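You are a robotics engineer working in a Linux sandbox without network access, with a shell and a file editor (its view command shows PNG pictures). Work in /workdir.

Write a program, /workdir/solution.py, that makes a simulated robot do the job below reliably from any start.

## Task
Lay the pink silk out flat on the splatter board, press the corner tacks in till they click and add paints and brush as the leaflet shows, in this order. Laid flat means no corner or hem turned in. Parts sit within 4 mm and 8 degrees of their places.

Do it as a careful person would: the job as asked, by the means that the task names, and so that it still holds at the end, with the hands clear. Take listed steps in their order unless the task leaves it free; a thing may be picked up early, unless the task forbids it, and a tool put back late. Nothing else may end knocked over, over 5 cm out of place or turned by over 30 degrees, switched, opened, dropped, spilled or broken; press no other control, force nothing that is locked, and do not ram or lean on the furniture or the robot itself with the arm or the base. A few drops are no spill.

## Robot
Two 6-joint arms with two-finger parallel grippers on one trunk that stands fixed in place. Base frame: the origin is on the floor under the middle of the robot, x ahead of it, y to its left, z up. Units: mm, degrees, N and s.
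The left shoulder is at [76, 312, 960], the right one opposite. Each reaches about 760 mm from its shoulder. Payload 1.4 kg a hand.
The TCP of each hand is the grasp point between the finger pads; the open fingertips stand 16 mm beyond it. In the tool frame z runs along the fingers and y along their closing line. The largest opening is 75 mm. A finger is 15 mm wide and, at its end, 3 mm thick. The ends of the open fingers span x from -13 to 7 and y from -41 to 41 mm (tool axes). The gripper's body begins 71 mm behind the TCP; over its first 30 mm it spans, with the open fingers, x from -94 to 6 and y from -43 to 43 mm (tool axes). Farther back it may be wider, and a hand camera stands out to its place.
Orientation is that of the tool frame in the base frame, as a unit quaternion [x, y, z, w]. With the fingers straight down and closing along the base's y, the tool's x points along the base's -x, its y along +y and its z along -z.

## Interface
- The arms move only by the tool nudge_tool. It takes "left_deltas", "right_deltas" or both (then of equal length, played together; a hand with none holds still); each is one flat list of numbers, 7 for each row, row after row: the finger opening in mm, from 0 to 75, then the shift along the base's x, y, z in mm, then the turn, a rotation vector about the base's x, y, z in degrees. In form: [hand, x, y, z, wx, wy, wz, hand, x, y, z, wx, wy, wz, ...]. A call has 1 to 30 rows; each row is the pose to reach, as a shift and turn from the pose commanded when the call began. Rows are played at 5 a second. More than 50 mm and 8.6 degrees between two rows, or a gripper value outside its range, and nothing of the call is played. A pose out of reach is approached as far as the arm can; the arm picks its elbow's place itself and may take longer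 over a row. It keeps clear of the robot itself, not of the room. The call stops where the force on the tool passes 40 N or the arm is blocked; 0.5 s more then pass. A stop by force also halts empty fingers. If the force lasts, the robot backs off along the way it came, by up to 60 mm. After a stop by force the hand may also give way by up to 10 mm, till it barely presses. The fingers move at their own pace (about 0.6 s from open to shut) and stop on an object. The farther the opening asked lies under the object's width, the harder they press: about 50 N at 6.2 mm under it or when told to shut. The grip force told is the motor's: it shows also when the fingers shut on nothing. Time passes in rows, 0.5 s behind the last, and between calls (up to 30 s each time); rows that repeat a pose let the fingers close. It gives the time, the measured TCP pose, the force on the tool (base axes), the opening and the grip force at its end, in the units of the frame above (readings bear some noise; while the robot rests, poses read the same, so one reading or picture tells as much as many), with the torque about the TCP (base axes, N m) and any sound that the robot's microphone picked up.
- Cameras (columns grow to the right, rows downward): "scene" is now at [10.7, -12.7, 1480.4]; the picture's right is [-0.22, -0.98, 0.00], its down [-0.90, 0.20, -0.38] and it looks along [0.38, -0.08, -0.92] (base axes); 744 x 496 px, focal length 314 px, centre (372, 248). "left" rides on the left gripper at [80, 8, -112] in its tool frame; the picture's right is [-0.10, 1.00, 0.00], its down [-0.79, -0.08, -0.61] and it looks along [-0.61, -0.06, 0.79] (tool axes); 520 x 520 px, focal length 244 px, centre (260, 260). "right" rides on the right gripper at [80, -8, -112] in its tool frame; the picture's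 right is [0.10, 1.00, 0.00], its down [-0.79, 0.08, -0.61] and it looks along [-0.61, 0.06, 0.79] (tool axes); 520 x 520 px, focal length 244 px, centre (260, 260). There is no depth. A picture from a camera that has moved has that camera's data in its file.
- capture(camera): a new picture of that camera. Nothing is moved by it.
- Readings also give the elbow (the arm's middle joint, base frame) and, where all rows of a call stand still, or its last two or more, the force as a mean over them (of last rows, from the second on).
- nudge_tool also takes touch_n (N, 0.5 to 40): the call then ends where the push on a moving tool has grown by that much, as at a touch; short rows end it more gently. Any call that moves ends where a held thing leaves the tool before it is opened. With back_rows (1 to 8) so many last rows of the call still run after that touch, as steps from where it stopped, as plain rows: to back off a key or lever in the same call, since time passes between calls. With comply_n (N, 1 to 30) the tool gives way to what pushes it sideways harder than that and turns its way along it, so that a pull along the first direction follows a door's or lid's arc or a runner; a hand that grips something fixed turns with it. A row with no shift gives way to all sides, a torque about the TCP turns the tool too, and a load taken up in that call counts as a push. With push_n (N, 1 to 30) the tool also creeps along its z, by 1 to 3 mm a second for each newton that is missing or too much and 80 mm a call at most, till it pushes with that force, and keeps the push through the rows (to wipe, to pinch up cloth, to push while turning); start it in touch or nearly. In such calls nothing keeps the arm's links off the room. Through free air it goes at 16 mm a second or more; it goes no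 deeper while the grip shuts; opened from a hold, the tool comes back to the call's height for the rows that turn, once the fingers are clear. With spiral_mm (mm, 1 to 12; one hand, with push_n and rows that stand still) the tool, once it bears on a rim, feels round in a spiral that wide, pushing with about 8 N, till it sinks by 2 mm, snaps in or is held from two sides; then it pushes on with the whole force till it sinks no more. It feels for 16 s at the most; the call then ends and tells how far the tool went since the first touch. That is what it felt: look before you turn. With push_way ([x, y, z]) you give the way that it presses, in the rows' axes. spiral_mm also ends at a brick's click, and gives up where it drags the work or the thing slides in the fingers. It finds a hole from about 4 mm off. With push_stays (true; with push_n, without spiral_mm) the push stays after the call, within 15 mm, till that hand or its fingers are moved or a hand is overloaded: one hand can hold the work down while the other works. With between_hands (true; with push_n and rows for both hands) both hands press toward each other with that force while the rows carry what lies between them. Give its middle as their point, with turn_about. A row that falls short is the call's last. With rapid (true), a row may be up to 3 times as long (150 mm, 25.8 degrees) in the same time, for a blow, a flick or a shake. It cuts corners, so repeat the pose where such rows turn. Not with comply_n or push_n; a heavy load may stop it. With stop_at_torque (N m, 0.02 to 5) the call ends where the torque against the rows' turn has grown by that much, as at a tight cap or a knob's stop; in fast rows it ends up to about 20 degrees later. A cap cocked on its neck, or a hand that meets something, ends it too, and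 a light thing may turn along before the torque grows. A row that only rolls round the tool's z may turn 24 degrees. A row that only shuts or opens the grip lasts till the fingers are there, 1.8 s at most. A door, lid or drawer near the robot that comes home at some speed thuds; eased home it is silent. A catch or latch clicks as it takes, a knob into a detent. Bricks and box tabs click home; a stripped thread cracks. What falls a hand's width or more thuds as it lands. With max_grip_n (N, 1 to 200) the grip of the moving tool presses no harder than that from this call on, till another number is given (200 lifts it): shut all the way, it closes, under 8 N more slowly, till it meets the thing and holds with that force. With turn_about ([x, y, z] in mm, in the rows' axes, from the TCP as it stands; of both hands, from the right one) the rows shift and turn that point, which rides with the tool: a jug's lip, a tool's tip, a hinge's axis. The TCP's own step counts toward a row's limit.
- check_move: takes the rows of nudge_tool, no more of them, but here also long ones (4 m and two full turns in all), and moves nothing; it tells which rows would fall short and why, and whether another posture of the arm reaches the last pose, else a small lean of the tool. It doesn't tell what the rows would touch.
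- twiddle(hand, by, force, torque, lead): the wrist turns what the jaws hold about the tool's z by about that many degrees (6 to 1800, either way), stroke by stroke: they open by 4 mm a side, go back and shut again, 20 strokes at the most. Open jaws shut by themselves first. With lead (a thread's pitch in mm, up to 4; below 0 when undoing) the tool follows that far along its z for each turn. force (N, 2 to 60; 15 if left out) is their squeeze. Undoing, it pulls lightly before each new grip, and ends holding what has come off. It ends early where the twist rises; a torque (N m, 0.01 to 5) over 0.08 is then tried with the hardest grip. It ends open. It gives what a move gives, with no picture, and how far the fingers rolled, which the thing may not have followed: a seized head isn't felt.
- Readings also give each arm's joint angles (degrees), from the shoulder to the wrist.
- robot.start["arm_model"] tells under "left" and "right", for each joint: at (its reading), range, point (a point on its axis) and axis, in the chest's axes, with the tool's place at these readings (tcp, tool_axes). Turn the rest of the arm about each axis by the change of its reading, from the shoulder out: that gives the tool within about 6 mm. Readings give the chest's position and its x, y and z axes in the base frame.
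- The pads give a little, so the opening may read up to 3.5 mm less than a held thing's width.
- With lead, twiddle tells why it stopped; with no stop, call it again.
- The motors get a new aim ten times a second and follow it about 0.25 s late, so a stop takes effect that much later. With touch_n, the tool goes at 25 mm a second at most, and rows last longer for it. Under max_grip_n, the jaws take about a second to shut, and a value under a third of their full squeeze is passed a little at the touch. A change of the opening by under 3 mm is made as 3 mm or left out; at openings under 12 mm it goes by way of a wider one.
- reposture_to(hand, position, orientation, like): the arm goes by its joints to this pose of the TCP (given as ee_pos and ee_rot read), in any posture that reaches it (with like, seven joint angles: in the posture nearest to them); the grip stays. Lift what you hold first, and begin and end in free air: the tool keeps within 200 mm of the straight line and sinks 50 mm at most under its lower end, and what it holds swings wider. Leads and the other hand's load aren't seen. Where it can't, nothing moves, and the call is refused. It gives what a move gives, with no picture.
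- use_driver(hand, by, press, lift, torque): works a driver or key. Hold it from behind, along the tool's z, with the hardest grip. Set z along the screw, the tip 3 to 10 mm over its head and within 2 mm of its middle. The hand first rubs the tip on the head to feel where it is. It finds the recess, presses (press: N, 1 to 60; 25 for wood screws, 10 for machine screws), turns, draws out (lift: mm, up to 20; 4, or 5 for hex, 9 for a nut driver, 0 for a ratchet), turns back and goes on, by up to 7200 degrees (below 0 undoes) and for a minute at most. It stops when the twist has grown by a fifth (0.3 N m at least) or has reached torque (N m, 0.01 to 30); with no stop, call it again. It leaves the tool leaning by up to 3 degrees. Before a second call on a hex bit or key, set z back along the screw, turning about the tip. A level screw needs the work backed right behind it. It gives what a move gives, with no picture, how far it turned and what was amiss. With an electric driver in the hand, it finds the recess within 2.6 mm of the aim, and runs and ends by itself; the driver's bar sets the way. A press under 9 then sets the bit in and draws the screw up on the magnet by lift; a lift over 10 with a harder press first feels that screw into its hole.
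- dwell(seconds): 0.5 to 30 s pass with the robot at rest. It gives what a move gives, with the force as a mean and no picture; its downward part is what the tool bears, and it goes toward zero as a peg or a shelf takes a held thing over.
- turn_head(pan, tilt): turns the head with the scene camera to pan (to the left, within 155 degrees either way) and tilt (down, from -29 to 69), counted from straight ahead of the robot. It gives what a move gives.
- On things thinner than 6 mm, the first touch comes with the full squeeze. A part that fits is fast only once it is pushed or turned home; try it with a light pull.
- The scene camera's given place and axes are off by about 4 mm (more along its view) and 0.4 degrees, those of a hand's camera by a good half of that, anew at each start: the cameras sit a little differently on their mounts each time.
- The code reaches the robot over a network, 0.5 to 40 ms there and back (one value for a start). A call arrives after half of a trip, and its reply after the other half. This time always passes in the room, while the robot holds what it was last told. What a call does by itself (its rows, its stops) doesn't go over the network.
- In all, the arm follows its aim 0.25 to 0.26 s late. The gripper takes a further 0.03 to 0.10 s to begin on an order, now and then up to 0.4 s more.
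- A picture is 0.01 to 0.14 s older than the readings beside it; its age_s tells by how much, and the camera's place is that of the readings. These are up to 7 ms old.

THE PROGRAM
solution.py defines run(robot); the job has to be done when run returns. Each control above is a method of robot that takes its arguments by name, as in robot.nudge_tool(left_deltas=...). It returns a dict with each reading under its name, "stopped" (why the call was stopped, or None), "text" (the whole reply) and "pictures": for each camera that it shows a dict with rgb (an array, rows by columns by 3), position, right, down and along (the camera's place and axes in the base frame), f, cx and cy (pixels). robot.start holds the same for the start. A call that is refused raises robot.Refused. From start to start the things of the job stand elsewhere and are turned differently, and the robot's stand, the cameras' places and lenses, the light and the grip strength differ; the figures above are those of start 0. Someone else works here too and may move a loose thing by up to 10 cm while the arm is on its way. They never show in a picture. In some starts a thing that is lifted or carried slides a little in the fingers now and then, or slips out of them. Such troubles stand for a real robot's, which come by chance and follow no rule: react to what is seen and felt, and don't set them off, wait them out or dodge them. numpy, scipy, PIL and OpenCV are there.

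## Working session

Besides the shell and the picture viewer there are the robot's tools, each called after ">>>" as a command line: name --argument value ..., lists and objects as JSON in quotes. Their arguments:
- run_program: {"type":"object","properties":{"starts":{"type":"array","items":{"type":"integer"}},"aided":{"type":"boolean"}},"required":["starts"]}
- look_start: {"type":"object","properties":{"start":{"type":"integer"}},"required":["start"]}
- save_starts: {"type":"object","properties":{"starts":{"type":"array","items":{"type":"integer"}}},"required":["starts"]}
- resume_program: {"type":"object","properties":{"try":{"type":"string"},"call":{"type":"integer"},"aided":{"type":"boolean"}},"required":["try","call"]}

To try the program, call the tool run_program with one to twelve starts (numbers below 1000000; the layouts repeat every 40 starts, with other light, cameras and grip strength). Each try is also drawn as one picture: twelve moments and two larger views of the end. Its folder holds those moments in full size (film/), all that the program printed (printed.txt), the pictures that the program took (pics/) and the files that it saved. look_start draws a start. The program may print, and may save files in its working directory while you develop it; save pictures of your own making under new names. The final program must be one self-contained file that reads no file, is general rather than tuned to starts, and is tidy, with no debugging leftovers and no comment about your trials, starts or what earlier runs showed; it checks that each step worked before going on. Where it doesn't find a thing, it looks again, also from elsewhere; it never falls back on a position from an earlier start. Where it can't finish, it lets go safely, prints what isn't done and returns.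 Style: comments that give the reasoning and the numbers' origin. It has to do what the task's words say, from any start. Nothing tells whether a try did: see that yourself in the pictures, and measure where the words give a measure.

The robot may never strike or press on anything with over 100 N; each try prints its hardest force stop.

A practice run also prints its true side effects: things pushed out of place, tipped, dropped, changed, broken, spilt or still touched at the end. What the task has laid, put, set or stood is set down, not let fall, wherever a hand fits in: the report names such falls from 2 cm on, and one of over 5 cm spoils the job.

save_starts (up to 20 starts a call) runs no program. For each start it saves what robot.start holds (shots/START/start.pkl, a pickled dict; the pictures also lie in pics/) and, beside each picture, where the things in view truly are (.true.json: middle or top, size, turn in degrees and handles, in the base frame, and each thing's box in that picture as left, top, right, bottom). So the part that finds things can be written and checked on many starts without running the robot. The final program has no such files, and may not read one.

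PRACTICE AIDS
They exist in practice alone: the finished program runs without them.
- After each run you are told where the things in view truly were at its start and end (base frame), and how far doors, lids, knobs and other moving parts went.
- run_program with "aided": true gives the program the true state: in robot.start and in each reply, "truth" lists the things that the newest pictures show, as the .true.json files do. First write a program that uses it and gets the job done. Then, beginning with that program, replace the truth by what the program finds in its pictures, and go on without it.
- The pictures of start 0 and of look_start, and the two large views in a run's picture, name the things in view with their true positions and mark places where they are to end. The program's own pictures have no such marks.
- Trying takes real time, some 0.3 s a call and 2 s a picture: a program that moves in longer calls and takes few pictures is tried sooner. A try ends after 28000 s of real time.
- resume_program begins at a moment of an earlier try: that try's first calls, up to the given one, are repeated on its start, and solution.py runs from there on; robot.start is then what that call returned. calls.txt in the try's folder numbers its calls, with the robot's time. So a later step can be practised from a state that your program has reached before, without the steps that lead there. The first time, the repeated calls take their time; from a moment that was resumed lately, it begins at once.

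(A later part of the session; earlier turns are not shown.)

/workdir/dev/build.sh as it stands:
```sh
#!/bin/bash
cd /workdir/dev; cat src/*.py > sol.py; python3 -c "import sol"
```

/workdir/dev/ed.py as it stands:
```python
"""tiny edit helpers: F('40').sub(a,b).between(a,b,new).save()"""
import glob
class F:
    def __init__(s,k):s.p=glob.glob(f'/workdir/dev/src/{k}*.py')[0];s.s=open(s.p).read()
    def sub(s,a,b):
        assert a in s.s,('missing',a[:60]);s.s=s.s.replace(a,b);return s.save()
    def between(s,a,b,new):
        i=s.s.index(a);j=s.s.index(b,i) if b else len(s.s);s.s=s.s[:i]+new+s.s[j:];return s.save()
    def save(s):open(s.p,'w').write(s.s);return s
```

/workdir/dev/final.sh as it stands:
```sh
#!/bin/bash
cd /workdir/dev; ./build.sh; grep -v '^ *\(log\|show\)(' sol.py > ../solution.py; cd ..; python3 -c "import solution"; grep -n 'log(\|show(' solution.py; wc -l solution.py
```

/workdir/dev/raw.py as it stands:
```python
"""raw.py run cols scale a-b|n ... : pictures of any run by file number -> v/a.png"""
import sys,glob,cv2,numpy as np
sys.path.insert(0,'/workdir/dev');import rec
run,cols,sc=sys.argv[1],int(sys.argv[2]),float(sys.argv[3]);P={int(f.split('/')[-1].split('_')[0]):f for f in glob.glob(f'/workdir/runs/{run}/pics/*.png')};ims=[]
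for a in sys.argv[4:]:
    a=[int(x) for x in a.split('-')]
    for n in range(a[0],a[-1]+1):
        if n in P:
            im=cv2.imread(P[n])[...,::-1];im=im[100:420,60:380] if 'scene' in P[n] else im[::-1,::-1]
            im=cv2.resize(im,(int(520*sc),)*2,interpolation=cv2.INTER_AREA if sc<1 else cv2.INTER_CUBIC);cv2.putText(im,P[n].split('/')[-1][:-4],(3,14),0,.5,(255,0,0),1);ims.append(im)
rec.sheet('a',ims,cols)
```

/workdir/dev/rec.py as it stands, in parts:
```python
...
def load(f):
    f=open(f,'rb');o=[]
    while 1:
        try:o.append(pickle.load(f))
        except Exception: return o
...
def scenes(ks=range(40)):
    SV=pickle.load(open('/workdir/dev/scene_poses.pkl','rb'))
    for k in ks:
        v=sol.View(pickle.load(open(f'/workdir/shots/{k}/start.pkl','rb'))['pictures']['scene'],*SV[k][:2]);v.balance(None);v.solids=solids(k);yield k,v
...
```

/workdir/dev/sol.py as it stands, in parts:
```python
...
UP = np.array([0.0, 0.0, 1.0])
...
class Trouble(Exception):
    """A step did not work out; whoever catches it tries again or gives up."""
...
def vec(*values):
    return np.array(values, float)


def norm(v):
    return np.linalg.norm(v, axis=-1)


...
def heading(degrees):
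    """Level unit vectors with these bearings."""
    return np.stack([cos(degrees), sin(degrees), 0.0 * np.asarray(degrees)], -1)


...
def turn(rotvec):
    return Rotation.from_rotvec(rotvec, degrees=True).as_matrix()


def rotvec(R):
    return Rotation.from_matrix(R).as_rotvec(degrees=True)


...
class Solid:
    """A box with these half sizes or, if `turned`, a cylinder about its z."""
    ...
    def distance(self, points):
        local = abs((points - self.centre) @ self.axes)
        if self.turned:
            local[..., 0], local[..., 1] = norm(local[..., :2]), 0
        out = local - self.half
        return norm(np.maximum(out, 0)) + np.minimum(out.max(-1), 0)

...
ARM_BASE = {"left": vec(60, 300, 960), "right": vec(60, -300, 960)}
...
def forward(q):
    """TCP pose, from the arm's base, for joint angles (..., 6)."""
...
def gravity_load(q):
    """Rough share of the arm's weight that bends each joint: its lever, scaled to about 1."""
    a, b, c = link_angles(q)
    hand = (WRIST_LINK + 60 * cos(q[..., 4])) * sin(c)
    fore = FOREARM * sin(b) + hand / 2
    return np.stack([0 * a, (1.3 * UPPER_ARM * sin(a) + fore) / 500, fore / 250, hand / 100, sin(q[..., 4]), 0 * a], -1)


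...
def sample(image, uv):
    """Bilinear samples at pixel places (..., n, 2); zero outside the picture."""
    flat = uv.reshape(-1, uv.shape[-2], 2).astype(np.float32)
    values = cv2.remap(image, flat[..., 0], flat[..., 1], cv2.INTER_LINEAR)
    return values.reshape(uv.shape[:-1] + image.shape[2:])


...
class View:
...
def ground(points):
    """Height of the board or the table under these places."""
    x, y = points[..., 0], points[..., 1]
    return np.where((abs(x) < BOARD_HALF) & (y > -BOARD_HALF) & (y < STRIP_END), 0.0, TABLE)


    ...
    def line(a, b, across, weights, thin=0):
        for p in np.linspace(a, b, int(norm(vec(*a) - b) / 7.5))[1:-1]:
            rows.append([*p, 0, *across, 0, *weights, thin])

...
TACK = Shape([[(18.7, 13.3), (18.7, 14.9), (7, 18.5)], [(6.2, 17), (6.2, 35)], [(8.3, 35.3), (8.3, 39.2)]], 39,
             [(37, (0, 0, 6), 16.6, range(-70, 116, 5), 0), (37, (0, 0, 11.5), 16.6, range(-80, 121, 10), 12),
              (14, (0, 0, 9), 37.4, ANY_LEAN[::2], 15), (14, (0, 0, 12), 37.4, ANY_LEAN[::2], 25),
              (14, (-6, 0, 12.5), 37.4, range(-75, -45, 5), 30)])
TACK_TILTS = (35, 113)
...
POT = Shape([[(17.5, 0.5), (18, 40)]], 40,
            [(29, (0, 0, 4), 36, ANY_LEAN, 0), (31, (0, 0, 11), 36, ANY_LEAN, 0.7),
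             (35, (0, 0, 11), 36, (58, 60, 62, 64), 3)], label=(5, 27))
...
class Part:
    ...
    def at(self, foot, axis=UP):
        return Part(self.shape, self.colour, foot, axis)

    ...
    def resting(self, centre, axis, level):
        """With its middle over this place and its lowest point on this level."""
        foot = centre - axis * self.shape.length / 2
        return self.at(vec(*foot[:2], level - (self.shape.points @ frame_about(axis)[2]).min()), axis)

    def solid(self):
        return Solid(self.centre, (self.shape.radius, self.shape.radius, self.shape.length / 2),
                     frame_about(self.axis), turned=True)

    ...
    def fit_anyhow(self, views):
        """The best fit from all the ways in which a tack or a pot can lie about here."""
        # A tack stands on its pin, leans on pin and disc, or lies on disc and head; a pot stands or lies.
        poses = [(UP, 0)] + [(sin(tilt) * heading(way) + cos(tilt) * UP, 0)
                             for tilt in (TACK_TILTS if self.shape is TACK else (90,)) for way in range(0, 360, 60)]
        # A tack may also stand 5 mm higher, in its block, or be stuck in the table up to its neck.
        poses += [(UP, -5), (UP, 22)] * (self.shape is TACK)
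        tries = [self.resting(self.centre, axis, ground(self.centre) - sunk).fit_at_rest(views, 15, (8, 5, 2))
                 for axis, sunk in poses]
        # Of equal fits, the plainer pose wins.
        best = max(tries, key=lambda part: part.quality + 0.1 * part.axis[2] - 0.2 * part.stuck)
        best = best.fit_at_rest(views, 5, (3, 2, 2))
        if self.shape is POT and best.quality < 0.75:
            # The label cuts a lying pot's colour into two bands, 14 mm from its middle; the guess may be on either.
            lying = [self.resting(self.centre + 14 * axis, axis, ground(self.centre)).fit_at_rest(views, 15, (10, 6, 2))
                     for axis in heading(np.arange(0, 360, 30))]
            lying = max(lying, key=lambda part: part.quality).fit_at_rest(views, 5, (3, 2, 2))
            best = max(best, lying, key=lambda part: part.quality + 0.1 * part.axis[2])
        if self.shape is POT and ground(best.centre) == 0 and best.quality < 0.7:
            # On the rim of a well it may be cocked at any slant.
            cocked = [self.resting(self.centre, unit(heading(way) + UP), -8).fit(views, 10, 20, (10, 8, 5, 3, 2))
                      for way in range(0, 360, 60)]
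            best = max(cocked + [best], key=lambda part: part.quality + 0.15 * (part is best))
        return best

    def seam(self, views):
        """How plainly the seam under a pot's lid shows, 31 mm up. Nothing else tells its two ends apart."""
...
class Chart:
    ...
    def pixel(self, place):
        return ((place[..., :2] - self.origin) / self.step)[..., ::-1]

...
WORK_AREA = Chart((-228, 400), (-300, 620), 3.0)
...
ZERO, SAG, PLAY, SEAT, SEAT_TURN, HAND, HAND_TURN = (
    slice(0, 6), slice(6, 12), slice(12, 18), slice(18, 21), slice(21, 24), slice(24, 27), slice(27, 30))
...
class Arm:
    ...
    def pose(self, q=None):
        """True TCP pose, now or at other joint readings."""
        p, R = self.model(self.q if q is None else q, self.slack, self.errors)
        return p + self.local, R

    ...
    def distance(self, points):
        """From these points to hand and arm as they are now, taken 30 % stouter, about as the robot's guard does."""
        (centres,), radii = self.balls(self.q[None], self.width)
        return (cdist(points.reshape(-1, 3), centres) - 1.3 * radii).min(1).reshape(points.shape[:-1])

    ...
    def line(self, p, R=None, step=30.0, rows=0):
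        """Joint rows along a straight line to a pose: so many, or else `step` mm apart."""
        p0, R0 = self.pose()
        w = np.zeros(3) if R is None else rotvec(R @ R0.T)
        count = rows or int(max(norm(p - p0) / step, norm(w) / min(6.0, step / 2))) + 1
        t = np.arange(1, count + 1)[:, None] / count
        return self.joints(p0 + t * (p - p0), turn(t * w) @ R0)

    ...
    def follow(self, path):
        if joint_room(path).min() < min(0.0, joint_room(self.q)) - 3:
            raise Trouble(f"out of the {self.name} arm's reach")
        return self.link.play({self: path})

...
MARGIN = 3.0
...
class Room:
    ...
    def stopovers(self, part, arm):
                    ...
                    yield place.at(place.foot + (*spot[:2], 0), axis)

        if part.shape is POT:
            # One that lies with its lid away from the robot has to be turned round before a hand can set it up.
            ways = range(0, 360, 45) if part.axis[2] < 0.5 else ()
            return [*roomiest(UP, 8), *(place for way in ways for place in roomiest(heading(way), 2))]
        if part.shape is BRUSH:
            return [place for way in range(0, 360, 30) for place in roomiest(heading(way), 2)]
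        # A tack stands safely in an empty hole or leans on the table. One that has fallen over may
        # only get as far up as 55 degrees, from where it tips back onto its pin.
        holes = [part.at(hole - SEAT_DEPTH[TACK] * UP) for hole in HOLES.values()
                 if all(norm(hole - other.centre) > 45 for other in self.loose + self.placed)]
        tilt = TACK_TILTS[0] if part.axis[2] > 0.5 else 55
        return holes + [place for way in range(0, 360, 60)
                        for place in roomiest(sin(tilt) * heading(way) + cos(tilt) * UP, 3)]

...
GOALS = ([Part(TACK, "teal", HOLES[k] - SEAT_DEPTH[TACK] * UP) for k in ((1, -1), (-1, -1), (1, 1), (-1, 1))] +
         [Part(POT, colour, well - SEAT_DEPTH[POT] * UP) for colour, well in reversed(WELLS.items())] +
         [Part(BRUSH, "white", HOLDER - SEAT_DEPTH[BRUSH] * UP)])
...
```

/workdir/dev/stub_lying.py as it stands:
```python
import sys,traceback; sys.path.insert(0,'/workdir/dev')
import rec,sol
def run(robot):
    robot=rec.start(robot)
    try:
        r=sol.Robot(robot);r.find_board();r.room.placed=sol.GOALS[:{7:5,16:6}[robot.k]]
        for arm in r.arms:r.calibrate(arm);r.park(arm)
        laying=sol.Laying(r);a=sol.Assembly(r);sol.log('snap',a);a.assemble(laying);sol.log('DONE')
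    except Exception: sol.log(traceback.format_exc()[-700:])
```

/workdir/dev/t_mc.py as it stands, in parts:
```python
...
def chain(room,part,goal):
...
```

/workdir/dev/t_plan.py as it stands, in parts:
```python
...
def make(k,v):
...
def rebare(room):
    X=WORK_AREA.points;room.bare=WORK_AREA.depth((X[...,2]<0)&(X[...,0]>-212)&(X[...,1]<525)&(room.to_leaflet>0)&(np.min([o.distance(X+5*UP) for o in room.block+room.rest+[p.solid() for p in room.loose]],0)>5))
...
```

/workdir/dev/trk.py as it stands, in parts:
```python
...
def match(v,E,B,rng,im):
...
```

View /workdir/v/a.png

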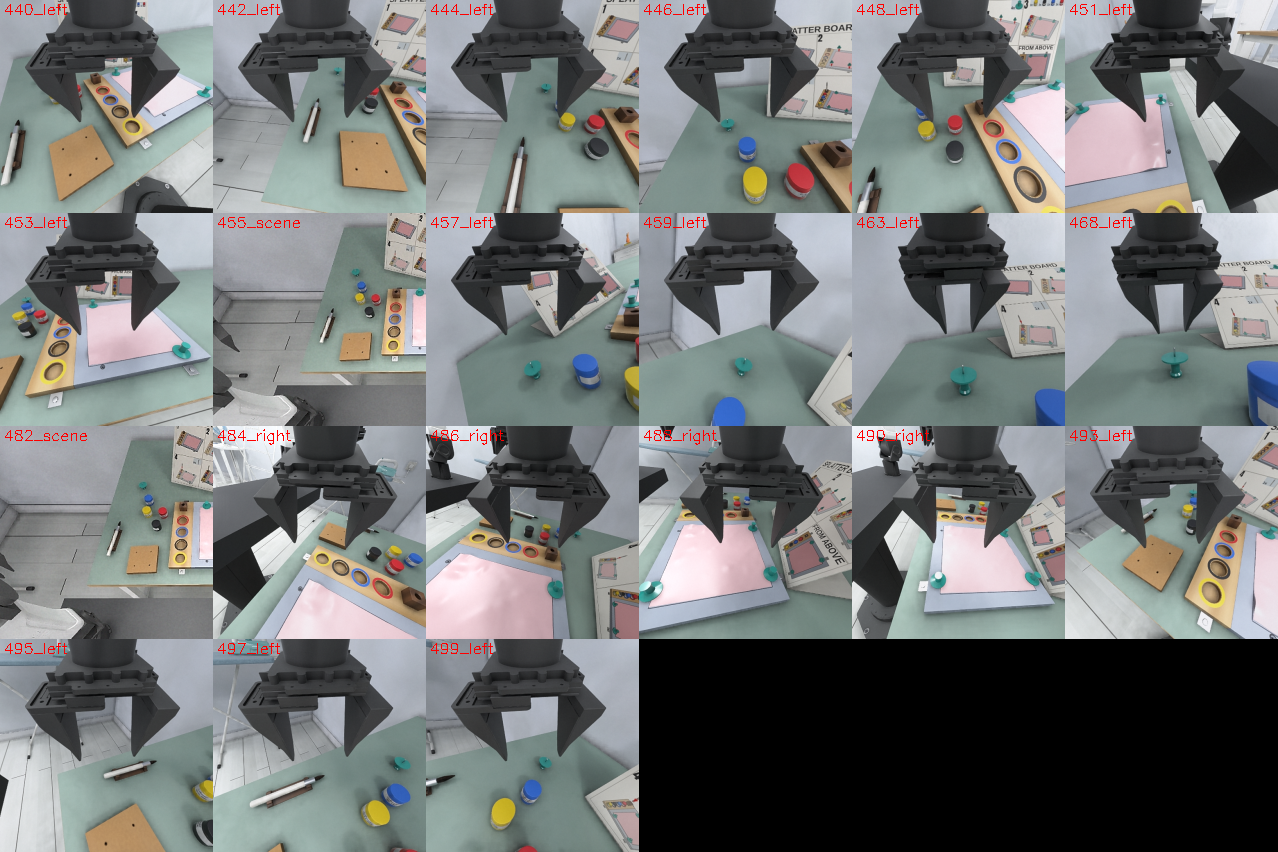

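```bash
cd /workdir/dev; python3 raw.py 061_start641 6 0.41 335-439; cat t_mc.py | head -40
```

```text
from t_plan import *
def case(k,v,seed):
    rng=np.random.default_rng(seed*100+k);room=make(k,v)
    kind=[TACK,TACK,POT,BRUSH,TACK][seed%5]
    parts=[p for p in room.loose if p.shape is kind];part=parts[rng.integers(len(parts))];room.loose.remove(part)
    for _ in range(500):
        c=part.centre+heading(rng.uniform(0,360))*rng.uniform(30,100)
        tilt={TACK:rng.choice([35,35,113]),POT:rng.choice([0,0,90]),BRUSH:90}[kind]
        way=rng.uniform(0,360) if kind is not BRUSH else bearing(part.axis)+rng.uniform(-40,40)
        new=part.resting(c,sin(tilt)*heading(way)+cos(tilt)*UP,ground(c));pts=np.vstack(new.pieces+[new.foot,new.centre])
        if np.ptp(ground(pts))==0 and pts[:,0].min()>-205 and pts[:,1].max()<525 and sample(room.to_leaflet,WORK_AREA.pixel(pts)).min()>5 and min(o.distance(pts).min() for o in room.block+room.rest+[room.holder]+[p.solid() for p in room.loose])>4 and not(ground(c)==0 and c[1]>150):break
    else:return None
    g=[i for i,goal in enumerate(GOALS) if goal.name==new.name][-1]
    room.placed=GOALS[:g];room.loose=[p for p in room.loose if p.name not in [q.name for q in room.placed]]+[new]
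    rebare(room);return room,new,GOALS[g]
def chain(room,part,goal):
    s='';c0=None
    for leg in range(4):
        c,arm,held,to=room.plan(part,goal);c0=c0 or c
        if c==np.inf:return 'FAIL'+s
        s+=f' {arm.name[0]}{atan2(-held.axis[0],-held.axis[2]):.0f}'+'D'*(held.girth==37.4)+f'({c:.0f})'
        room.loose.remove(part);part=to;room.loose.append(part)
        if to is goal:return ('ok  ' if c0<60 else 'hard')+s
    return 'LONG'+s
if __name__=='__main__':
  for k,v in rec.scenes(range(int(sys.argv[1]),40,2)):
    for seed in range(int(sys.argv[2]),int(sys.argv[3])):
        x=case(k,v,seed)
        if x:
            room,part,goal=x
            print(k,seed,part.name,(part.centre+rec.LAY[k][0]).round(),f'{angle_between(part.axis,UP):.0f}@{bearing(part.axis):.0f}',chain(*x),flush=True)
```

View /workdir/v/a.png

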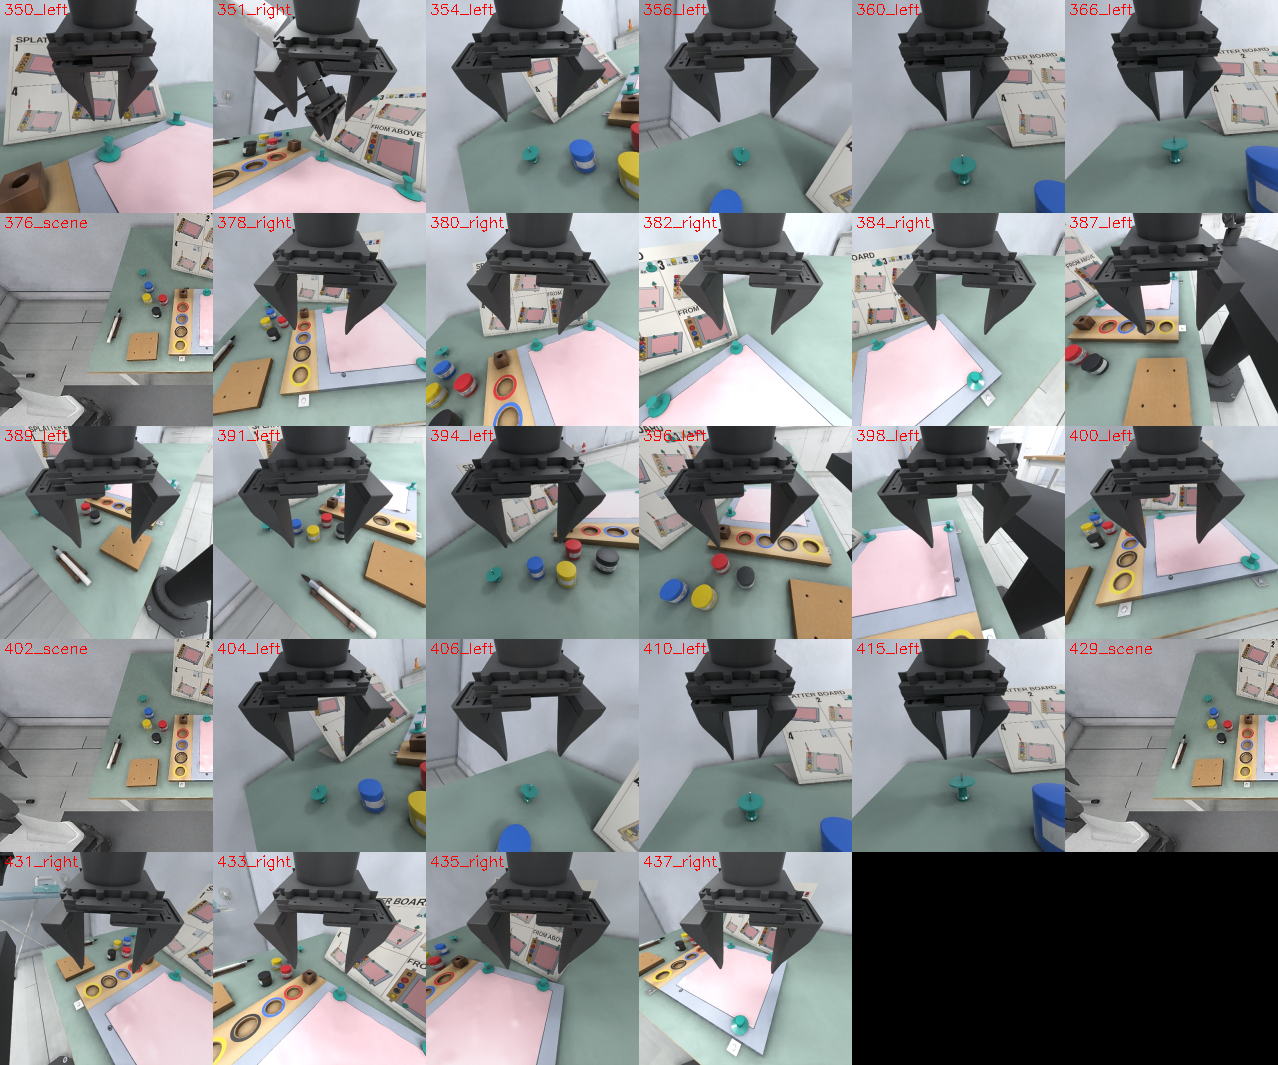

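```bash
cd /workdir/dev; python3 - <<'E'
from ed import F
F('30').sub('''        # A tack may also stand 5 mm higher, in its block, or be stuck in the table up to its neck.
        poses += [(UP, -5), (UP, 22)] * (self.shape is TACK)
''','''        # A tack may also stand on its head, or 5 mm higher in its block, or be stuck in the table up to its neck.
        poses += [(-UP, 0), (UP, -5), (UP, 22)] * (self.shape is TACK)
''')
F('50').sub('''        # A tack stands safely in an empty hole or leans on the table. One that has fallen over may
        # only get as far up as 55 degrees, from where it tips back onto its pin.
''','''        # A tack stands safely in an empty hole or leans on the table. One that has fallen over may only get as far
        # up as 55 degrees, from where it tips back onto its pin; one that stands on its head is first laid down.
''')
F('50').sub('''        tilt = TACK_TILTS[0] if part.axis[2] > 0.5 else 55
''','''        tilt = TACK_TILTS[0] if part.axis[2] > 0.5 else 55 if part.axis[2] > -0.8 else TACK_TILTS[1]
''')
E
./build.sh; cat > t_head.py <<'E'
"""tacks standing on their heads"""
from t_mc import *
def case3(k,v,seed):
    rng=np.random.default_rng(seed*100+k+555);room=make(k,v)
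    parts=[p for p in room.loose if p.shape is TACK];part=parts[rng.integers(len(parts))];room.loose.remove(part)
    for _ in range(500):
        c=part.centre+heading(rng.uniform(0,360))*rng.uniform(30,100)
        if k==1 and seed==0:c=vec(257,404,0)
        new=part.resting(c,-UP,ground(c));pts=np.vstack(new.pieces+[new.foot,new.centre])
        if k==1 and seed==0:break
        if np.ptp(ground(pts))==0 and pts[:,0].min()>-205 and pts[:,1].max()<525 and sample(room.to_leaflet,WORK_AREA.pixel(pts)).min()>5 and min(o.distance(pts).min() for o in room.block+room.rest+[room.holder]+[p.solid() for p in room.loose])>4 and not(ground(c)==0 and c[1]>150):break
    else:return None
    room.placed=GOALS[:3];room.loose=[p for p in room.loose if p.shape is not TACK]+[new]
    rebare(room);return room,new,GOALS[3]
for k,v in rec.scenes(range(int(sys.argv[1]),40,2)):
    x=case3(k,v,0)
    if x:
        room,part,goal=x;t0=time.time()
        print(k,(part.centre+rec.LAY[k][0]).round(),chain(*x),f'{time.time()-t0:.0f}s',flush=True)
E
(timeout 550 python3 t_head.py 0 > /tmp/h0.txt &); timeout 550 python3 t_head.py 1; sleep 5; cat /tmp/h0.txt
```

```text
1 [707. 314. 760.] hard l-125D(220) l100(25) l45(5) 14s
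3 [322. 264. 760.] hard r-125D(132) r-65D(21) l0(3) 18s
5 [539. 314. 760.] hard l-125D(220) l-95D(29) r0(4) 13s
7 [276. 269. 760.] hard r-135D(219) r-85D(23) r10(3) 13s
9 [221. 207. 760.] hard r-135D(221) r110(23) r40(5) 16s
11 [316.  49. 760.] hard r-125D(127) r-65D(22) r10(3) 13s
13 [314. 170. 760.] hard r-135D(220) l-65D(22) r5(3) 20s
15 [439. 307. 760.] hard l-135D(221) l-85D(31) r0(6) 13s
17 [372. 392. 760.] hard l-135D(221) l-95D(27) l40(5) 13s
19 [389. 367. 760.] hard l-135D(222) l95D(25) l50(5) 11s
21 [548. 354. 760.] hard l-135D(222) l105D(207) l45(5) 9s
23 [443. 409. 760.] hard l-135D(132) l-65D(23) l0(3) 12s
25 [594. 305. 760.] hard l-135D(221) l100(23) l55(4) 9s
27 [389. 199. 760.] hard r-135D(220) r100(23) r35(4) 14s
29 [310. 275. 760.] hard r-135D(220) r-85D(26) r-20(7) 13s
31 [449. 188. 760.] hard r-135D(220) r100(23) r30(4) 14s
33 [310. 355. 760.] hard l-135D(222) l-75D(31) r5(5) 14s
35 [177. 119. 760.] FAIL 2s
37 [507. 281. 760.] hard l-135D(221) l-75D(27) l0(6) 13s
39 [550. 199. 760.] hard l-135D(220) l-80(27) l0(5) 14s
0 [422. 291. 760.] hard l-125D(131) l-65D(22) r0(3) 13s
2 [216. 471. 760.] hard l135D(219) l105D(40) l35(5) 9s
4 [561. 318. 760.] hard l-125D(139) l-65D(25) l0(5) 14s
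6 [471. 316. 760.] hard l-135D(221) l110(25) l45(5) 11s
8 [292. 227. 760.] hard r-135D(220) r100(23) r30(4) 17s
10 [448. 273. 760.] hard l-135D(221) l110(26) l35(5) 14s
12 [378. 278. 760.] hard r-125D(130) r-65D(22) r10(3) 12s
14 [533. 390. 760.] hard l-125D(133) l100(22) l45(4) 11s
16 [619. 357. 760.] hard l135D(220) l115(355) l50(7) 9s
18 [272. 238. 760.] hard r-135D(303) r110(23) r35(3) 18s
20 [538. 252. 760.] hard l-135D(134) l100(23) l55(4) 13s
22 [269. 229. 760.] hard r-125D(219) r-95D(24) r40(3) 13s
24 [349. 323. 760.] hard r-125D(223) r-85D(22) l0(3) 13s
26 [428. 283. 760.] hard l-135D(222) l110(25) l55(7) 11s
28 [284. 481. 760.] hard l135D(220) l105D(26) l40(4) 9s
30 [303.  70. 760.] hard r-135D(220) r-85D(23) r10(3) 13s
32 [389. 218. 760.] hard r-135D(219) r-85D(23) r10(3) 13s
34 [531. 459. 760.] hard l-135D(220) l-95D(127) l0(5) 9s
36 [625. 284. 760.] hard l-125D(220) r-75D(22) r10(3) 16s
38 [550. 192. 760.] hard l-135D(152) l100(24) l60(4) 11s
```

```bash
cd /workdir/dev; cat > t_blk3.py <<'E'
import rec,sol,sys,glob,pickle,re
from sol import *
from scipy.spatial.transform import Rotation as Ro
for run in sys.argv[1:]:
    o=pickle.load(open(glob.glob(f'/workdir/runs/{run}/snap*.pkl')[0],'rb'));a=o.robot.right;e=a.errors;rows=[]
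    f=open(f'/workdir/runs/{run}/replies.pkl','rb');P=None
    while 1:
        try:n,name,kw,r=pickle.load(f)
        except Exception:break
        meas=lambda:(vec(*r['right_ee_pos'])-ARM_BASE['right'],Ro.from_quat(r['right_ee_rot']).as_matrix())
        if P is None:P,Q=meas()
        if name!='nudge_tool' or 'right_deltas' not in kw:continue
        d=np.reshape(kw['right_deltas'],(-1,7));m=re.search(r'stopped in row (\d+)',r['stopped'] or '');k=int(m[1])-1 if m else -1
        P,Q=P+d[k,1:4],turn(d[k,4:])@Q
        sw,sh,_,el,pi,ya,ro=r['right_joint angles'];q=vec(sw,sh,el,pi,-(ya-90),-ro)
        p2,R2=forward(q+e[ZERO]+e[SAG]*gravity_load(q));S=turn(e[SEAT_TURN]);t=S@(p2+R2@e[HAND])+e[SEAT]
        rows.append((n,'blocked' in (r['stopped'] or ''),norm(t-P),norm(p2-P),norm(rotvec(S@R2@Q.T)),norm(meas()[0]-P),norm(t-meas()[0]),f'row {k+1}/{len(d)}',q,norm(vec(*r['right_ft_force']))))
        if m:P,Q=meas()
    print(run,'n blocked true-cmd joints-cmd rot read-cmd true-read')
    show=lambda x:print('  ',x[0],'BLOCKED' if x[1] else 'ok','%.1f %.1f %.1f %.1f %.1f'%x[2:7],x[7],x[8],'F%.0f'%x[9])
    for x in rows:
        if x[1]:show(x)
    ok=[x for x in rows if not x[1]]
    for c in (2,3,4):
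        print(' top by',c)
        for x in sorted(ok,key=lambda x:-x[c])[:3]:show(x)
E
python3 t_blk3.py 062_start647 057_start7 059_start7
```

```text
062_start647 n blocked true-cmd joints-cmd rot read-cmd true-read
   476 BLOCKED 59.2 44.9 10.3 7.8 61.2 row 20/20 [69.7 59.1 55.8  9.2  8.1 10. ] F1
   477 BLOCKED 56.3 41.1 10.1 10.7 61.1 row 3/3 [70.  59.2 55.9 10.   8.2  9.8] F0
   478 BLOCKED 61.2 47.6 10.7 4.8 61.9 row 2/2 [70.1 59.3 56.8  9.8  8.2  9.6] F0
   479 BLOCKED 61.9 50.6 11.2 0.5 61.6 row 1/1 [70.1 59.3 56.8  9.8  8.2  9.6] F1
   480 BLOCKED 60.0 46.6 10.6 4.5 60.5 row 2/2 [70.2 59.3 57.5  9.7  8.2  9.5] F1
   481 BLOCKED 76.7 63.9 12.5 18.5 61.3 row 3/3 [70.3 59.1 55.6 12.2  8.2  9.2] F1
 top by 2
   594 ok 72.4 57.7 4.6 89.7 22.6 row 0/3 [ 1.7 48.6 77.5 25.3  0.8  0.6] F15
   972 ok 57.9 46.7 11.4 3.3 57.2 row 0/21 [ 65.6 -35.6 147.7  13.1 -16.3 -13.8] F1
   554 ok 52.5 54.8 13.0 11.6 43.5 row 0/3 [ 53.6  55.1  53.5  50.3 -19.2 -58.5] F1
 top by 3
   594 ok 72.4 57.7 4.6 89.7 22.6 row 0/3 [ 1.7 48.6 77.5 25.3  0.8  0.6] F15
   585 ok 35.2 57.0 12.7 12.7 23.1 row 0/1 [ 1.8 46.5 75.3 29.2  0.4  0.8] F2
   586 ok 35.4 56.8 12.7 12.6 23.3 row 0/1 [ 1.7 46.4 75.2 29.1  0.5  0.8] F1
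 top by 4
   538 ok 49.1 55.5 13.3 12.1 43.1 row 0/1 [ 53.5  54.8  57.1  48.  -20.  -58.6] F3
   554 ok 52.5 54.8 13.0 11.6 43.5 row 0/3 [ 53.6  55.1  53.5  50.3 -19.2 -58.5] F1
   552 ok 49.1 53.9 13.0 6.1 44.2 row 0/1 [ 53.4  57.9  58.1  42.4 -19.3 -58.5] F1
057_start7 n blocked true-cmd joints-cmd rot read-cmd true-read
   461 BLOCKED 58.2 41.8 10.7 8.8 64.4 row 21/21 [70.9 61.9 46.4 18.7  4.3  4.8] F2
   463 BLOCKED 67.5 54.5 12.2 10.4 64.0 row 1/1 [70.  62.9 47.3 17.3  4.5  5.4] F1
   464 BLOCKED 64.7 50.6 12.1 3.9 64.0 row 2/2 [70.  62.9 46.6 17.8  4.4  5.5] F1
   465 BLOCKED 64.0 48.6 11.5 0.3 64.3 row 1/1 [70.  62.9 46.6 17.8  4.4  5.5] F1
   466 BLOCKED 71.7 57.8 12.6 11.8 63.8 row 2/2 [70.  62.8 47.4 17.5  4.1  5.5] F2
   467 BLOCKED 75.7 61.6 12.6 16.8 63.6 row 3/3 [70.  62.2 46.1 19.6  3.8  5.5] F1
   491 BLOCKED 44.2 60.1 14.3 15.6 30.0 row 23/23 [ 21.4  57.1  39.8  60.2  -6.1 -46.4] F3
   560 BLOCKED 38.7 25.9 7.9 28.3 53.4 row 29/29 [ 56.5 -48.1 142.7  35.4 -13.3 -17.1] F1
   561 BLOCKED 38.8 30.2 7.4 18.1 53.6 row 3/3 [ 57.5 -47.2 142.7  35.1 -13.7 -17.9] F1
 top by 2
   399 ok 73.6 60.4 5.5 95.3 27.2 row 0/3 [ 1.4 44.5 87.5 14.   2.6  1. ] F15
   462 ok 56.6 44.0 11.0 8.3 63.7 row 0/3 [70.7 63.  47.3 17.8  4.9  5.4] F3
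   247 ok 54.7 52.9 12.9 11.0 48.0 row 0/2 [ 53.6  54.7  55.3  48.8 -19.5 -58.4] F2
 top by 3
   399 ok 73.6 60.4 5.5 95.3 27.2 row 0/3 [ 1.4 44.5 87.5 14.   2.6  1. ] F15
   291 ok 42.1 58.0 13.2 17.0 25.4 row 0/2 [ 1.8 45.8 76.3 28.8  1.3  0.5] F2
   365 ok 43.5 57.6 13.5 18.1 25.9 row 0/2 [ 1.2 44.9 78.1 26.5  2.4  0.8] F1
 top by 4
   365 ok 43.5 57.6 13.5 18.1 25.9 row 0/2 [ 1.2 44.9 78.1 26.5  2.4  0.8] F1
   928 ok 51.7 42.0 13.3 10.7 44.1 row 0/2 [ 59.5  41.7  75.7  49.1 -34.   94.1] F2
   311 ok 39.9 56.3 13.2 17.6 22.6 row 0/2 [ 0.4 49.  71.2 33.4  4.1  0.8] F1
059_start7 n blocked true-cmd joints-cmd rot read-cmd true-read
   211 BLOCKED 58.8 48.2 11.9 4.3 58.2 row 21/21 [ 58.2 -29.4 149.3  -4.7 -14.3  -9.1] F1
 top by 2
   212 ok 52.9 43.1 9.9 7.7 57.9 row 0/3 [ 58.4 -29.1 149.4  -4.2 -12.8  -9.2] F1
   294 ok 52.0 54.6 11.5 4.3 47.9 row 0/22 [ 37.6   4.1 114.6   6.1  -7.6  -7.1] F2
   110 ok 48.2 49.6 11.3 2.8 46.2 row 0/21 [ 41.  -16.9 129.6  18.9   8.7  12.2] F2
 top by 3
   329 ok 34.8 55.4 11.4 6.4 31.1 row 0/8 [ 28.7  37.4  66.6  53.1  -9.5 -63.3] F6
   294 ok 52.0 54.6 11.5 4.3 47.9 row 0/22 [ 37.6   4.1 114.6   6.1  -7.6  -7.1] F2
   26 ok 44.6 53.9 12.2 4.2 40.6 row 0/8 [ 28.9  -2.3 135.3  -0.7  -6.1  -6.7] F2
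 top by 4
   172 ok 40.0 45.8 12.4 4.6 38.1 row 0/21 [-54.8   0.8 100.9  73.9  -0.5   0.2] F1
   22 ok 44.4 49.0 12.4 5.3 40.0 row 0/7 [ 45.4  23.6  95.2  35.5 -17.2  -3.9] F1
   30 ok 26.3 50.4 12.3 3.3 26.8 row 0/20 [ 26.1   9.1 115.6  39.3 -23.2 -54.8] F1
```

```bash
cd /workdir/dev; python3 - <<'E'
from ed import F
F('40').sub('''GUARDED = Solid((0, 0, 828), (180, 444, 42))
''','''GUARDED = Solid((0, 0, 828), (180, 444, 42))
# From about 58 mm between a hand's true and read place, the robot reports it blocked even in free air.
MISREAD = 52.0
''')
F('40').sub('''    def balls(self, q, opening):
''','''    def overstrain(self, q):
        """At these joint readings: by how many mm the hand is read farther off than the robot puts up with."""
        return np.maximum(norm(self.pose(q)[0] - self.base - forward(q)[0] @ self.axes.T) - MISREAD, 0)

    def balls(self, q, opening):
''')
F('40').sub('''        if not self.follow(self.line(p, R, step)):
            raise Trouble(f"the {self.name} arm was stopped")
''','''        for _ in range(5):
            if self.follow(self.line(p, R, step)):
                return
            # Reported blocked with no more force than friction gives, it has met nothing and may go on.
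            if "blocked" not in (self.link.reply["stopped"] or "") or norm(self.force) > 10:
                break
            if norm(self.pose()[0] - p) < 8:
                return
        raise Trouble(f"the {self.name} arm was stopped")
''')
F('50').sub('''            cost[fits] = np.where(left.min(1) > -MARGIN, tight + twist + stretch, np.inf)
''','''            strain = 5 * arm.overstrain(q).max(0)
            cost[fits] = np.where(left.min(1) > -MARGIN, tight + twist + stretch + strain, np.inf)
''')
F('50').sub('''        cost += 1.5 * np.maximum(70 - passing, 0)
''','''        cost += 1.5 * np.maximum(70 - passing, 0) + 10 * arm.overstrain(q)
''')
E
./build.sh; cat > t_seam.py <<'E'
import rec,sol,sys,re
from sol import *
for run in sys.argv[1:]:
    V=rec.views('/workdir/runs/'+run);N=sorted(V);s=''
    for l in open(f'/workdir/runs/{run}/out.txt'):
        m=re.match(r'\[(\d+) .*\] examined 2 <(\w+) pot \[(.*?)\] tilt ([012])@',l)
        if not m:continue
        views=[V[k] for k in N if k<=int(m[1])][-2:];c=np.array(m[3].split(),float)
        p=Part(POT,m[2],c-20*UP);s+=f' {m[2][:3]} {p.seam(views):.0f}/{p.at(c+20*UP,-UP).seam(views):.0f}'
    print(run,s,flush=True);del V
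E
python3 t_seam.py $(cd ../runs; ls -d 057_* 062_*)
```

```text
057_start1  red 45/96 blu 45/83 bla 31/92 bla 20/70 yel 44/58 yel 45/60
057_start11  red 24/53 red 20/62 blu 11/19 blu 23/57 bla 20/25 bla 17/11 yel 21/54
057_start14  red 15/33 red 13/26 blu 23/71 bla 31/142 yel 38/65 yel 47/37
057_start15  red 61/43 blu 23/61 blu 21/52 bla 50/34 yel 39/107 yel 63/65
057_start16  red 19/65 blu 14/29 bla 15/77
057_start19  red 18/47 red 19/38 blu 15/22 bla 49/104 bla 77/69 yel 25/39
057_start2  red 27/95 red 30/104 blu 51/61 bla 15/122 yel 12/32
057_start21  red 27/82 blu 16/20 bla 12/5 bla 22/10 yel 24/44
057_start27 
057_start32  red 31/29 red 23/39 blu 29/123 bla 28/87 yel 42/62
057_start6  red 19/54 red 17/32 blu 24/83 bla 14/97 yel 25/59 yel 18/31
057_start7  red 28/109 blu 15/56
062_start641  red 29/80 blu 28/69 bla 14/74 yel 37/70
062_start647  red 43/91 blu 19/51 blu 21/58 bla 21/39 yel 18/44
```

```bash
cd /workdir/dev; sed -i 's/{7:5,16:6}/{7:5,16:6,641:3}/' stub_lying.py; cp stub_lying.py ../solution.py; sed -n '451,455p' ../runs/061_start641/calls.txt
```

```text
451 704.8 s capture
452 707.0 s nudge_tool
453 707.0 s capture
454 708.9 s nudge_tool
455 708.9 s capture
```

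>>> resume_program --try "061_start641" --call 453 --aided true

```text
start 641: the program ran to its end; ended at 1297 s after 442 calls; force stops 0; side effects: none; picture: runs/063_start641/film.png
truly, at the start (base frame, mm): pink silk middle [413.0, -391.0, 757.0], its own corners [[439.0, -329.0, 740.0], [452.0, -458.0, 740.0], [343.0, -490.0, 740.0], [347.0, -278.0, 742.0]], 43% lying open; splatter board top [450.0, -90.0, 760.0], turned -90.0 degrees; red paint pot middle [544.0, 197.0, 760.0], turned -78.0 degrees; blue paint pot middle [614.0, 269.0, 760.0], turned -70.0 degrees; black paint pot middle [479.0, 217.0, 760.0], turned -177.0 degrees; yellow paint pot middle [549.0, 267.0, 760.0], turned -92.0 degrees; white splatter brush middle [426.0, 385.0, 754.0], turned -94.0 degrees; silk tack middle [621.0, 368.0, 759.0], turned -78.0 degrees; silk tack middle [451.0, 283.0, 759.0], turned 42.0 degrees; silk tack middle [288.0, 192.0, 764.0], turned 179.0 degrees; silk tack middle [289.0, 370.0, 759.0], turned -43.0 degrees; brush rest middle [420.0, 386.0, 747.0], turned -94.0 degrees; tack block middle [331.0, 252.0, 749.0], turned -87.0 degrees
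truly, at the end (base frame, mm): pink silk middle [450.0, -89.0, 761.0], its own corners [[573.0, 35.0, 760.0], [573.0, -213.0, 760.0], [325.0, -212.0, 760.0], [328.0, 34.0, 761.0]], 100% lying open; splatter board top [450.0, -90.0, 760.0], turned -90.0 degrees; red paint pot middle [505.0, 108.0, 769.0], turned -28.0 degrees; blue paint pot middle [447.0, 108.0, 769.0], turned -70.0 degrees; black paint pot middle [388.0, 108.0, 769.0], turned 163.0 degrees; yellow paint pot middle [331.0, 108.0, 769.0], turned -82.0 degrees; white splatter brush middle [568.0, 108.0, 841.0], turned -118.0 degrees; silk tack middle [319.0, 5.0, 768.0], turned 106.0 degrees; silk tack middle [319.0, -185.0, 768.0], turned -38.0 degrees; silk tack middle [581.0, -185.0, 768.0], turned 101.0 degrees; silk tack middle [581.0, 5.0, 768.0], turned -137.0 degrees; brush rest middle [419.0, 386.0, 747.0], turned -95.0 degrees; tack block middle [331.0, 252.0, 749.0], turned -87.0 degrees
```

```bash
cd /workdir; grep -vE "found <.*(pot|brush)" runs/063_start641/out.txt | cut -c1-190 | sed -n 1,42p
```

```text
[31 763s] snap 
[42 774s] found <tack [255.2 400.3  -0.2] tilt 178@166 q0.87 err [ 0.2 -1.7  0.8] t180>
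[44 783s] silk lack [1.3 0.8] short [ 0.3  0.8  0.3 -0.3 -0.   0.1  0.4 -1.7] miss 3.1 T[[123 125 0] [123 -123 0] [-125 -122 0] [-122 124 1]] 1.0 top6
[48 792s] examined 2 <tack [255.1 400.6   0.2] tilt 179@97 q0.92 err [ 0.1 -1.4  1.2] t180> [-0.1  0.3  0.4]
[48 792s] plan 220.15 left -125.0 [-156.   456.    -4.6] [-0.9  0.  -0.4]
[52 800s] before pick <tack [255.3 401.3   0.1] tilt 179@-37 q0.95 err [ 0.3 -0.7  1.1] t180> [-0.1  1.2 -0.1]
[57 803s] before pick <tack [253.9 402.1   0.1] tilt 180@127 q0.63 err [-1.1  0.1  1.1] t180> [-1.   0.4 -0. ]
[62 808s] gripped 36.5 [ 1.  -0.6  2.1] <tack [253.9 402.1   0.1] tilt 180@127 q0.87 err [-2.1  1.1 -0.9] t180>
[71 822s] held <tack [-150.   454.9   42.1] tilt 115@179 q0.78 err [ 1.  -0.1 -1.9] t114> 36.5 2
[75 824s] held <tack [-154.   456.     6.5] tilt 114@180 q0.79 err [ 1.  -1.  -1.5] t112> 36.5 2
[81 829s] set down [-1.8 -0.4 -1.5] [-1.3 -0.8  2.1] <tack [-157.9  455.6   -6. ] tilt 113@-180 q0.00 err [ 1.1 -0.4 -2. ] t111>
[91 846s] examined 2 <tack [-158.8  456.4   -5.8] tilt 112@-179 q0.75 err [ 0.2 -0.6 -1.8] t114> [-2.8  0.4 -1.2]
[91 846s] plan inf left -70.0 [-131.   95.    9.] [0. 0. 1.]
[91 846s] TROUBLE no hand can take the tack to its place
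[112 881s] seated <tack [130.7 -95.1   7.8] tilt 1@-145 q0.95 err [-0.3 -0.1 -0.2] t0>
[112 881s] seated <tack [-131.   -95.     7.1] tilt 0@-66 q0.74 err [-0.   0.  -0.9] t0>
[112 881s] seated <tack [130.9  94.8   7.7] tilt 0@-128 q0.98 err [-0.1 -0.2 -0.3] t0>
[116 892s] seated <tack [-131.   95.    9.] tilt 0@0 q0.00 err [  0. 190.   1.] t0>
[116 892s] seated <tack [-131.   95.    9.] tilt 0@0 q0.00 err [  0. 190.   1.] t0>
[116 892s] seat checked tack 2 False
[116 892s] found <tack [-158.6  456.2   -5.2] tilt 112@-177 q0.79 err [ 0.4 -0.8 -1.2] t114>
[118 904s] silk lack [0.6 0.3] short [ 0.4  0.7  0.4 -0.1 -0.2  0.2  0.1 -1.6] miss 2.4 T[[123 125 0] [123 -123 0] [-125 -122 0] [-122 124 1]] 1.0 top6
[122 912s] examined 2 <tack [-159.   456.6   -5.3] tilt 111@-179 q0.75 err [ 0.  -0.4 -1.3] t114> [-0.4  0.4 -0.1]
[122 912s] plan 282.57 left -95.0 [ 96.  432.   -1.2] [ 0.4 -0.7  0.6]
[125 919s] before pick <tack [-157.   457.3   -5.5] tilt 114@-178 q0.78 err [ 2.   0.3 -1.5] t114> [1.6 1.  0.9]
[127 920s] before pick <tack [-155.9  457.7   -5.7] tilt 115@-177 q0.81 err [ 3.1  0.7 -1.7] t114> [ 1.   0.7 -0.1]
[133 925s] gripped 36.3 [ 0.5 -0.3 -0.6] <tack [-155.9  457.7   -5.7] tilt 115@-177 q0.79 err [ 4.1  1.7 -1.7] t115>
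[142 941s] held <tack [ 97.3 435.6  57.3] tilt 55@-62 q0.80 err [ 0.3 -0.4  0.3] t56> 36.3 2
[146 943s] held <tack [ 98.2 429.1   9. ] tilt 54@-61 q0.80 err [ 1.2 -0.9 -2. ] t56> 36.3 2
[149 946s] set down [ 0.2 -0.6 -1.3] [0.4 0.2 1.6] <tack [ 96.2 431.4  -2.4] tilt 55@-60 q0.00 err [ 1.2 -0.6 -1.4] t57>
[159 968s] examined 2 <tack [ 79.  442.7  -2.5] tilt 34@-111 q0.99 err [-0.  -0.3  1.5] t35> [-17.   10.7  -1.3]
[159 968s] plan 3.33 left 20.0 [-131.   95.    9.] [0. 0. 1.]
[163 976s] before pick <tack [ 78.5 443.1  -2.4] tilt 34@-112 q0.99 err [-0.5  0.1  1.6] t35> [-0.4  0.2 -0.1]
[168 979s] before pick <tack [ 78.5 443.9  -2.3] tilt 34@-111 q0.89 err [-0.5  0.9  1.7] t35> [-0.1  0.9  0.2]
[170 982s] gripped 15.4 [ 0.6 -0.7  0.3] <tack [ 78.5 443.9  -2.3] tilt 34@-111 q0.00 err [-0.5  0.9  1.7] t35>
[178 992s] held <tack [-132.4   94.6   58.8] tilt 1@-47 q0.88 err [-0.4  0.6 -0.2] t1> 15.4 2
[182 994s] held <tack [-130.5   96.1   33.4] tilt 0@178 q0.91 err [ 0.5  0.1 -0.6] t1> 15.4 2
[190 1001s] down [-0.1 -0.2  0.3] [-0.7 -0.4  3.1] <tack [-131.    94.7    9.3] tilt 0@126 q0.00 err [-0.  -0.3  0.3] t1>
  [193] None heard: snap
[193 1005s] pressed 15 [-1.6  2.6 15.6] True <tack [-131.1   96.4    6.5] tilt 0@-170 q0.00 err [-0.1  1.4 -1.5] t0>
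[199 1009s] seated <tack [-131.    95.3    7.6] tilt 1@117 q0.98 err [ 0.   0.3 -0.4] t0>
[204 1021s] examined 2 <red pot [ 93.4 286.4   0.1] tilt 0@-168 q0.68 err [-0.6 -0.6  0.1] t0> [ 0.3  0.3 -0.5]
```

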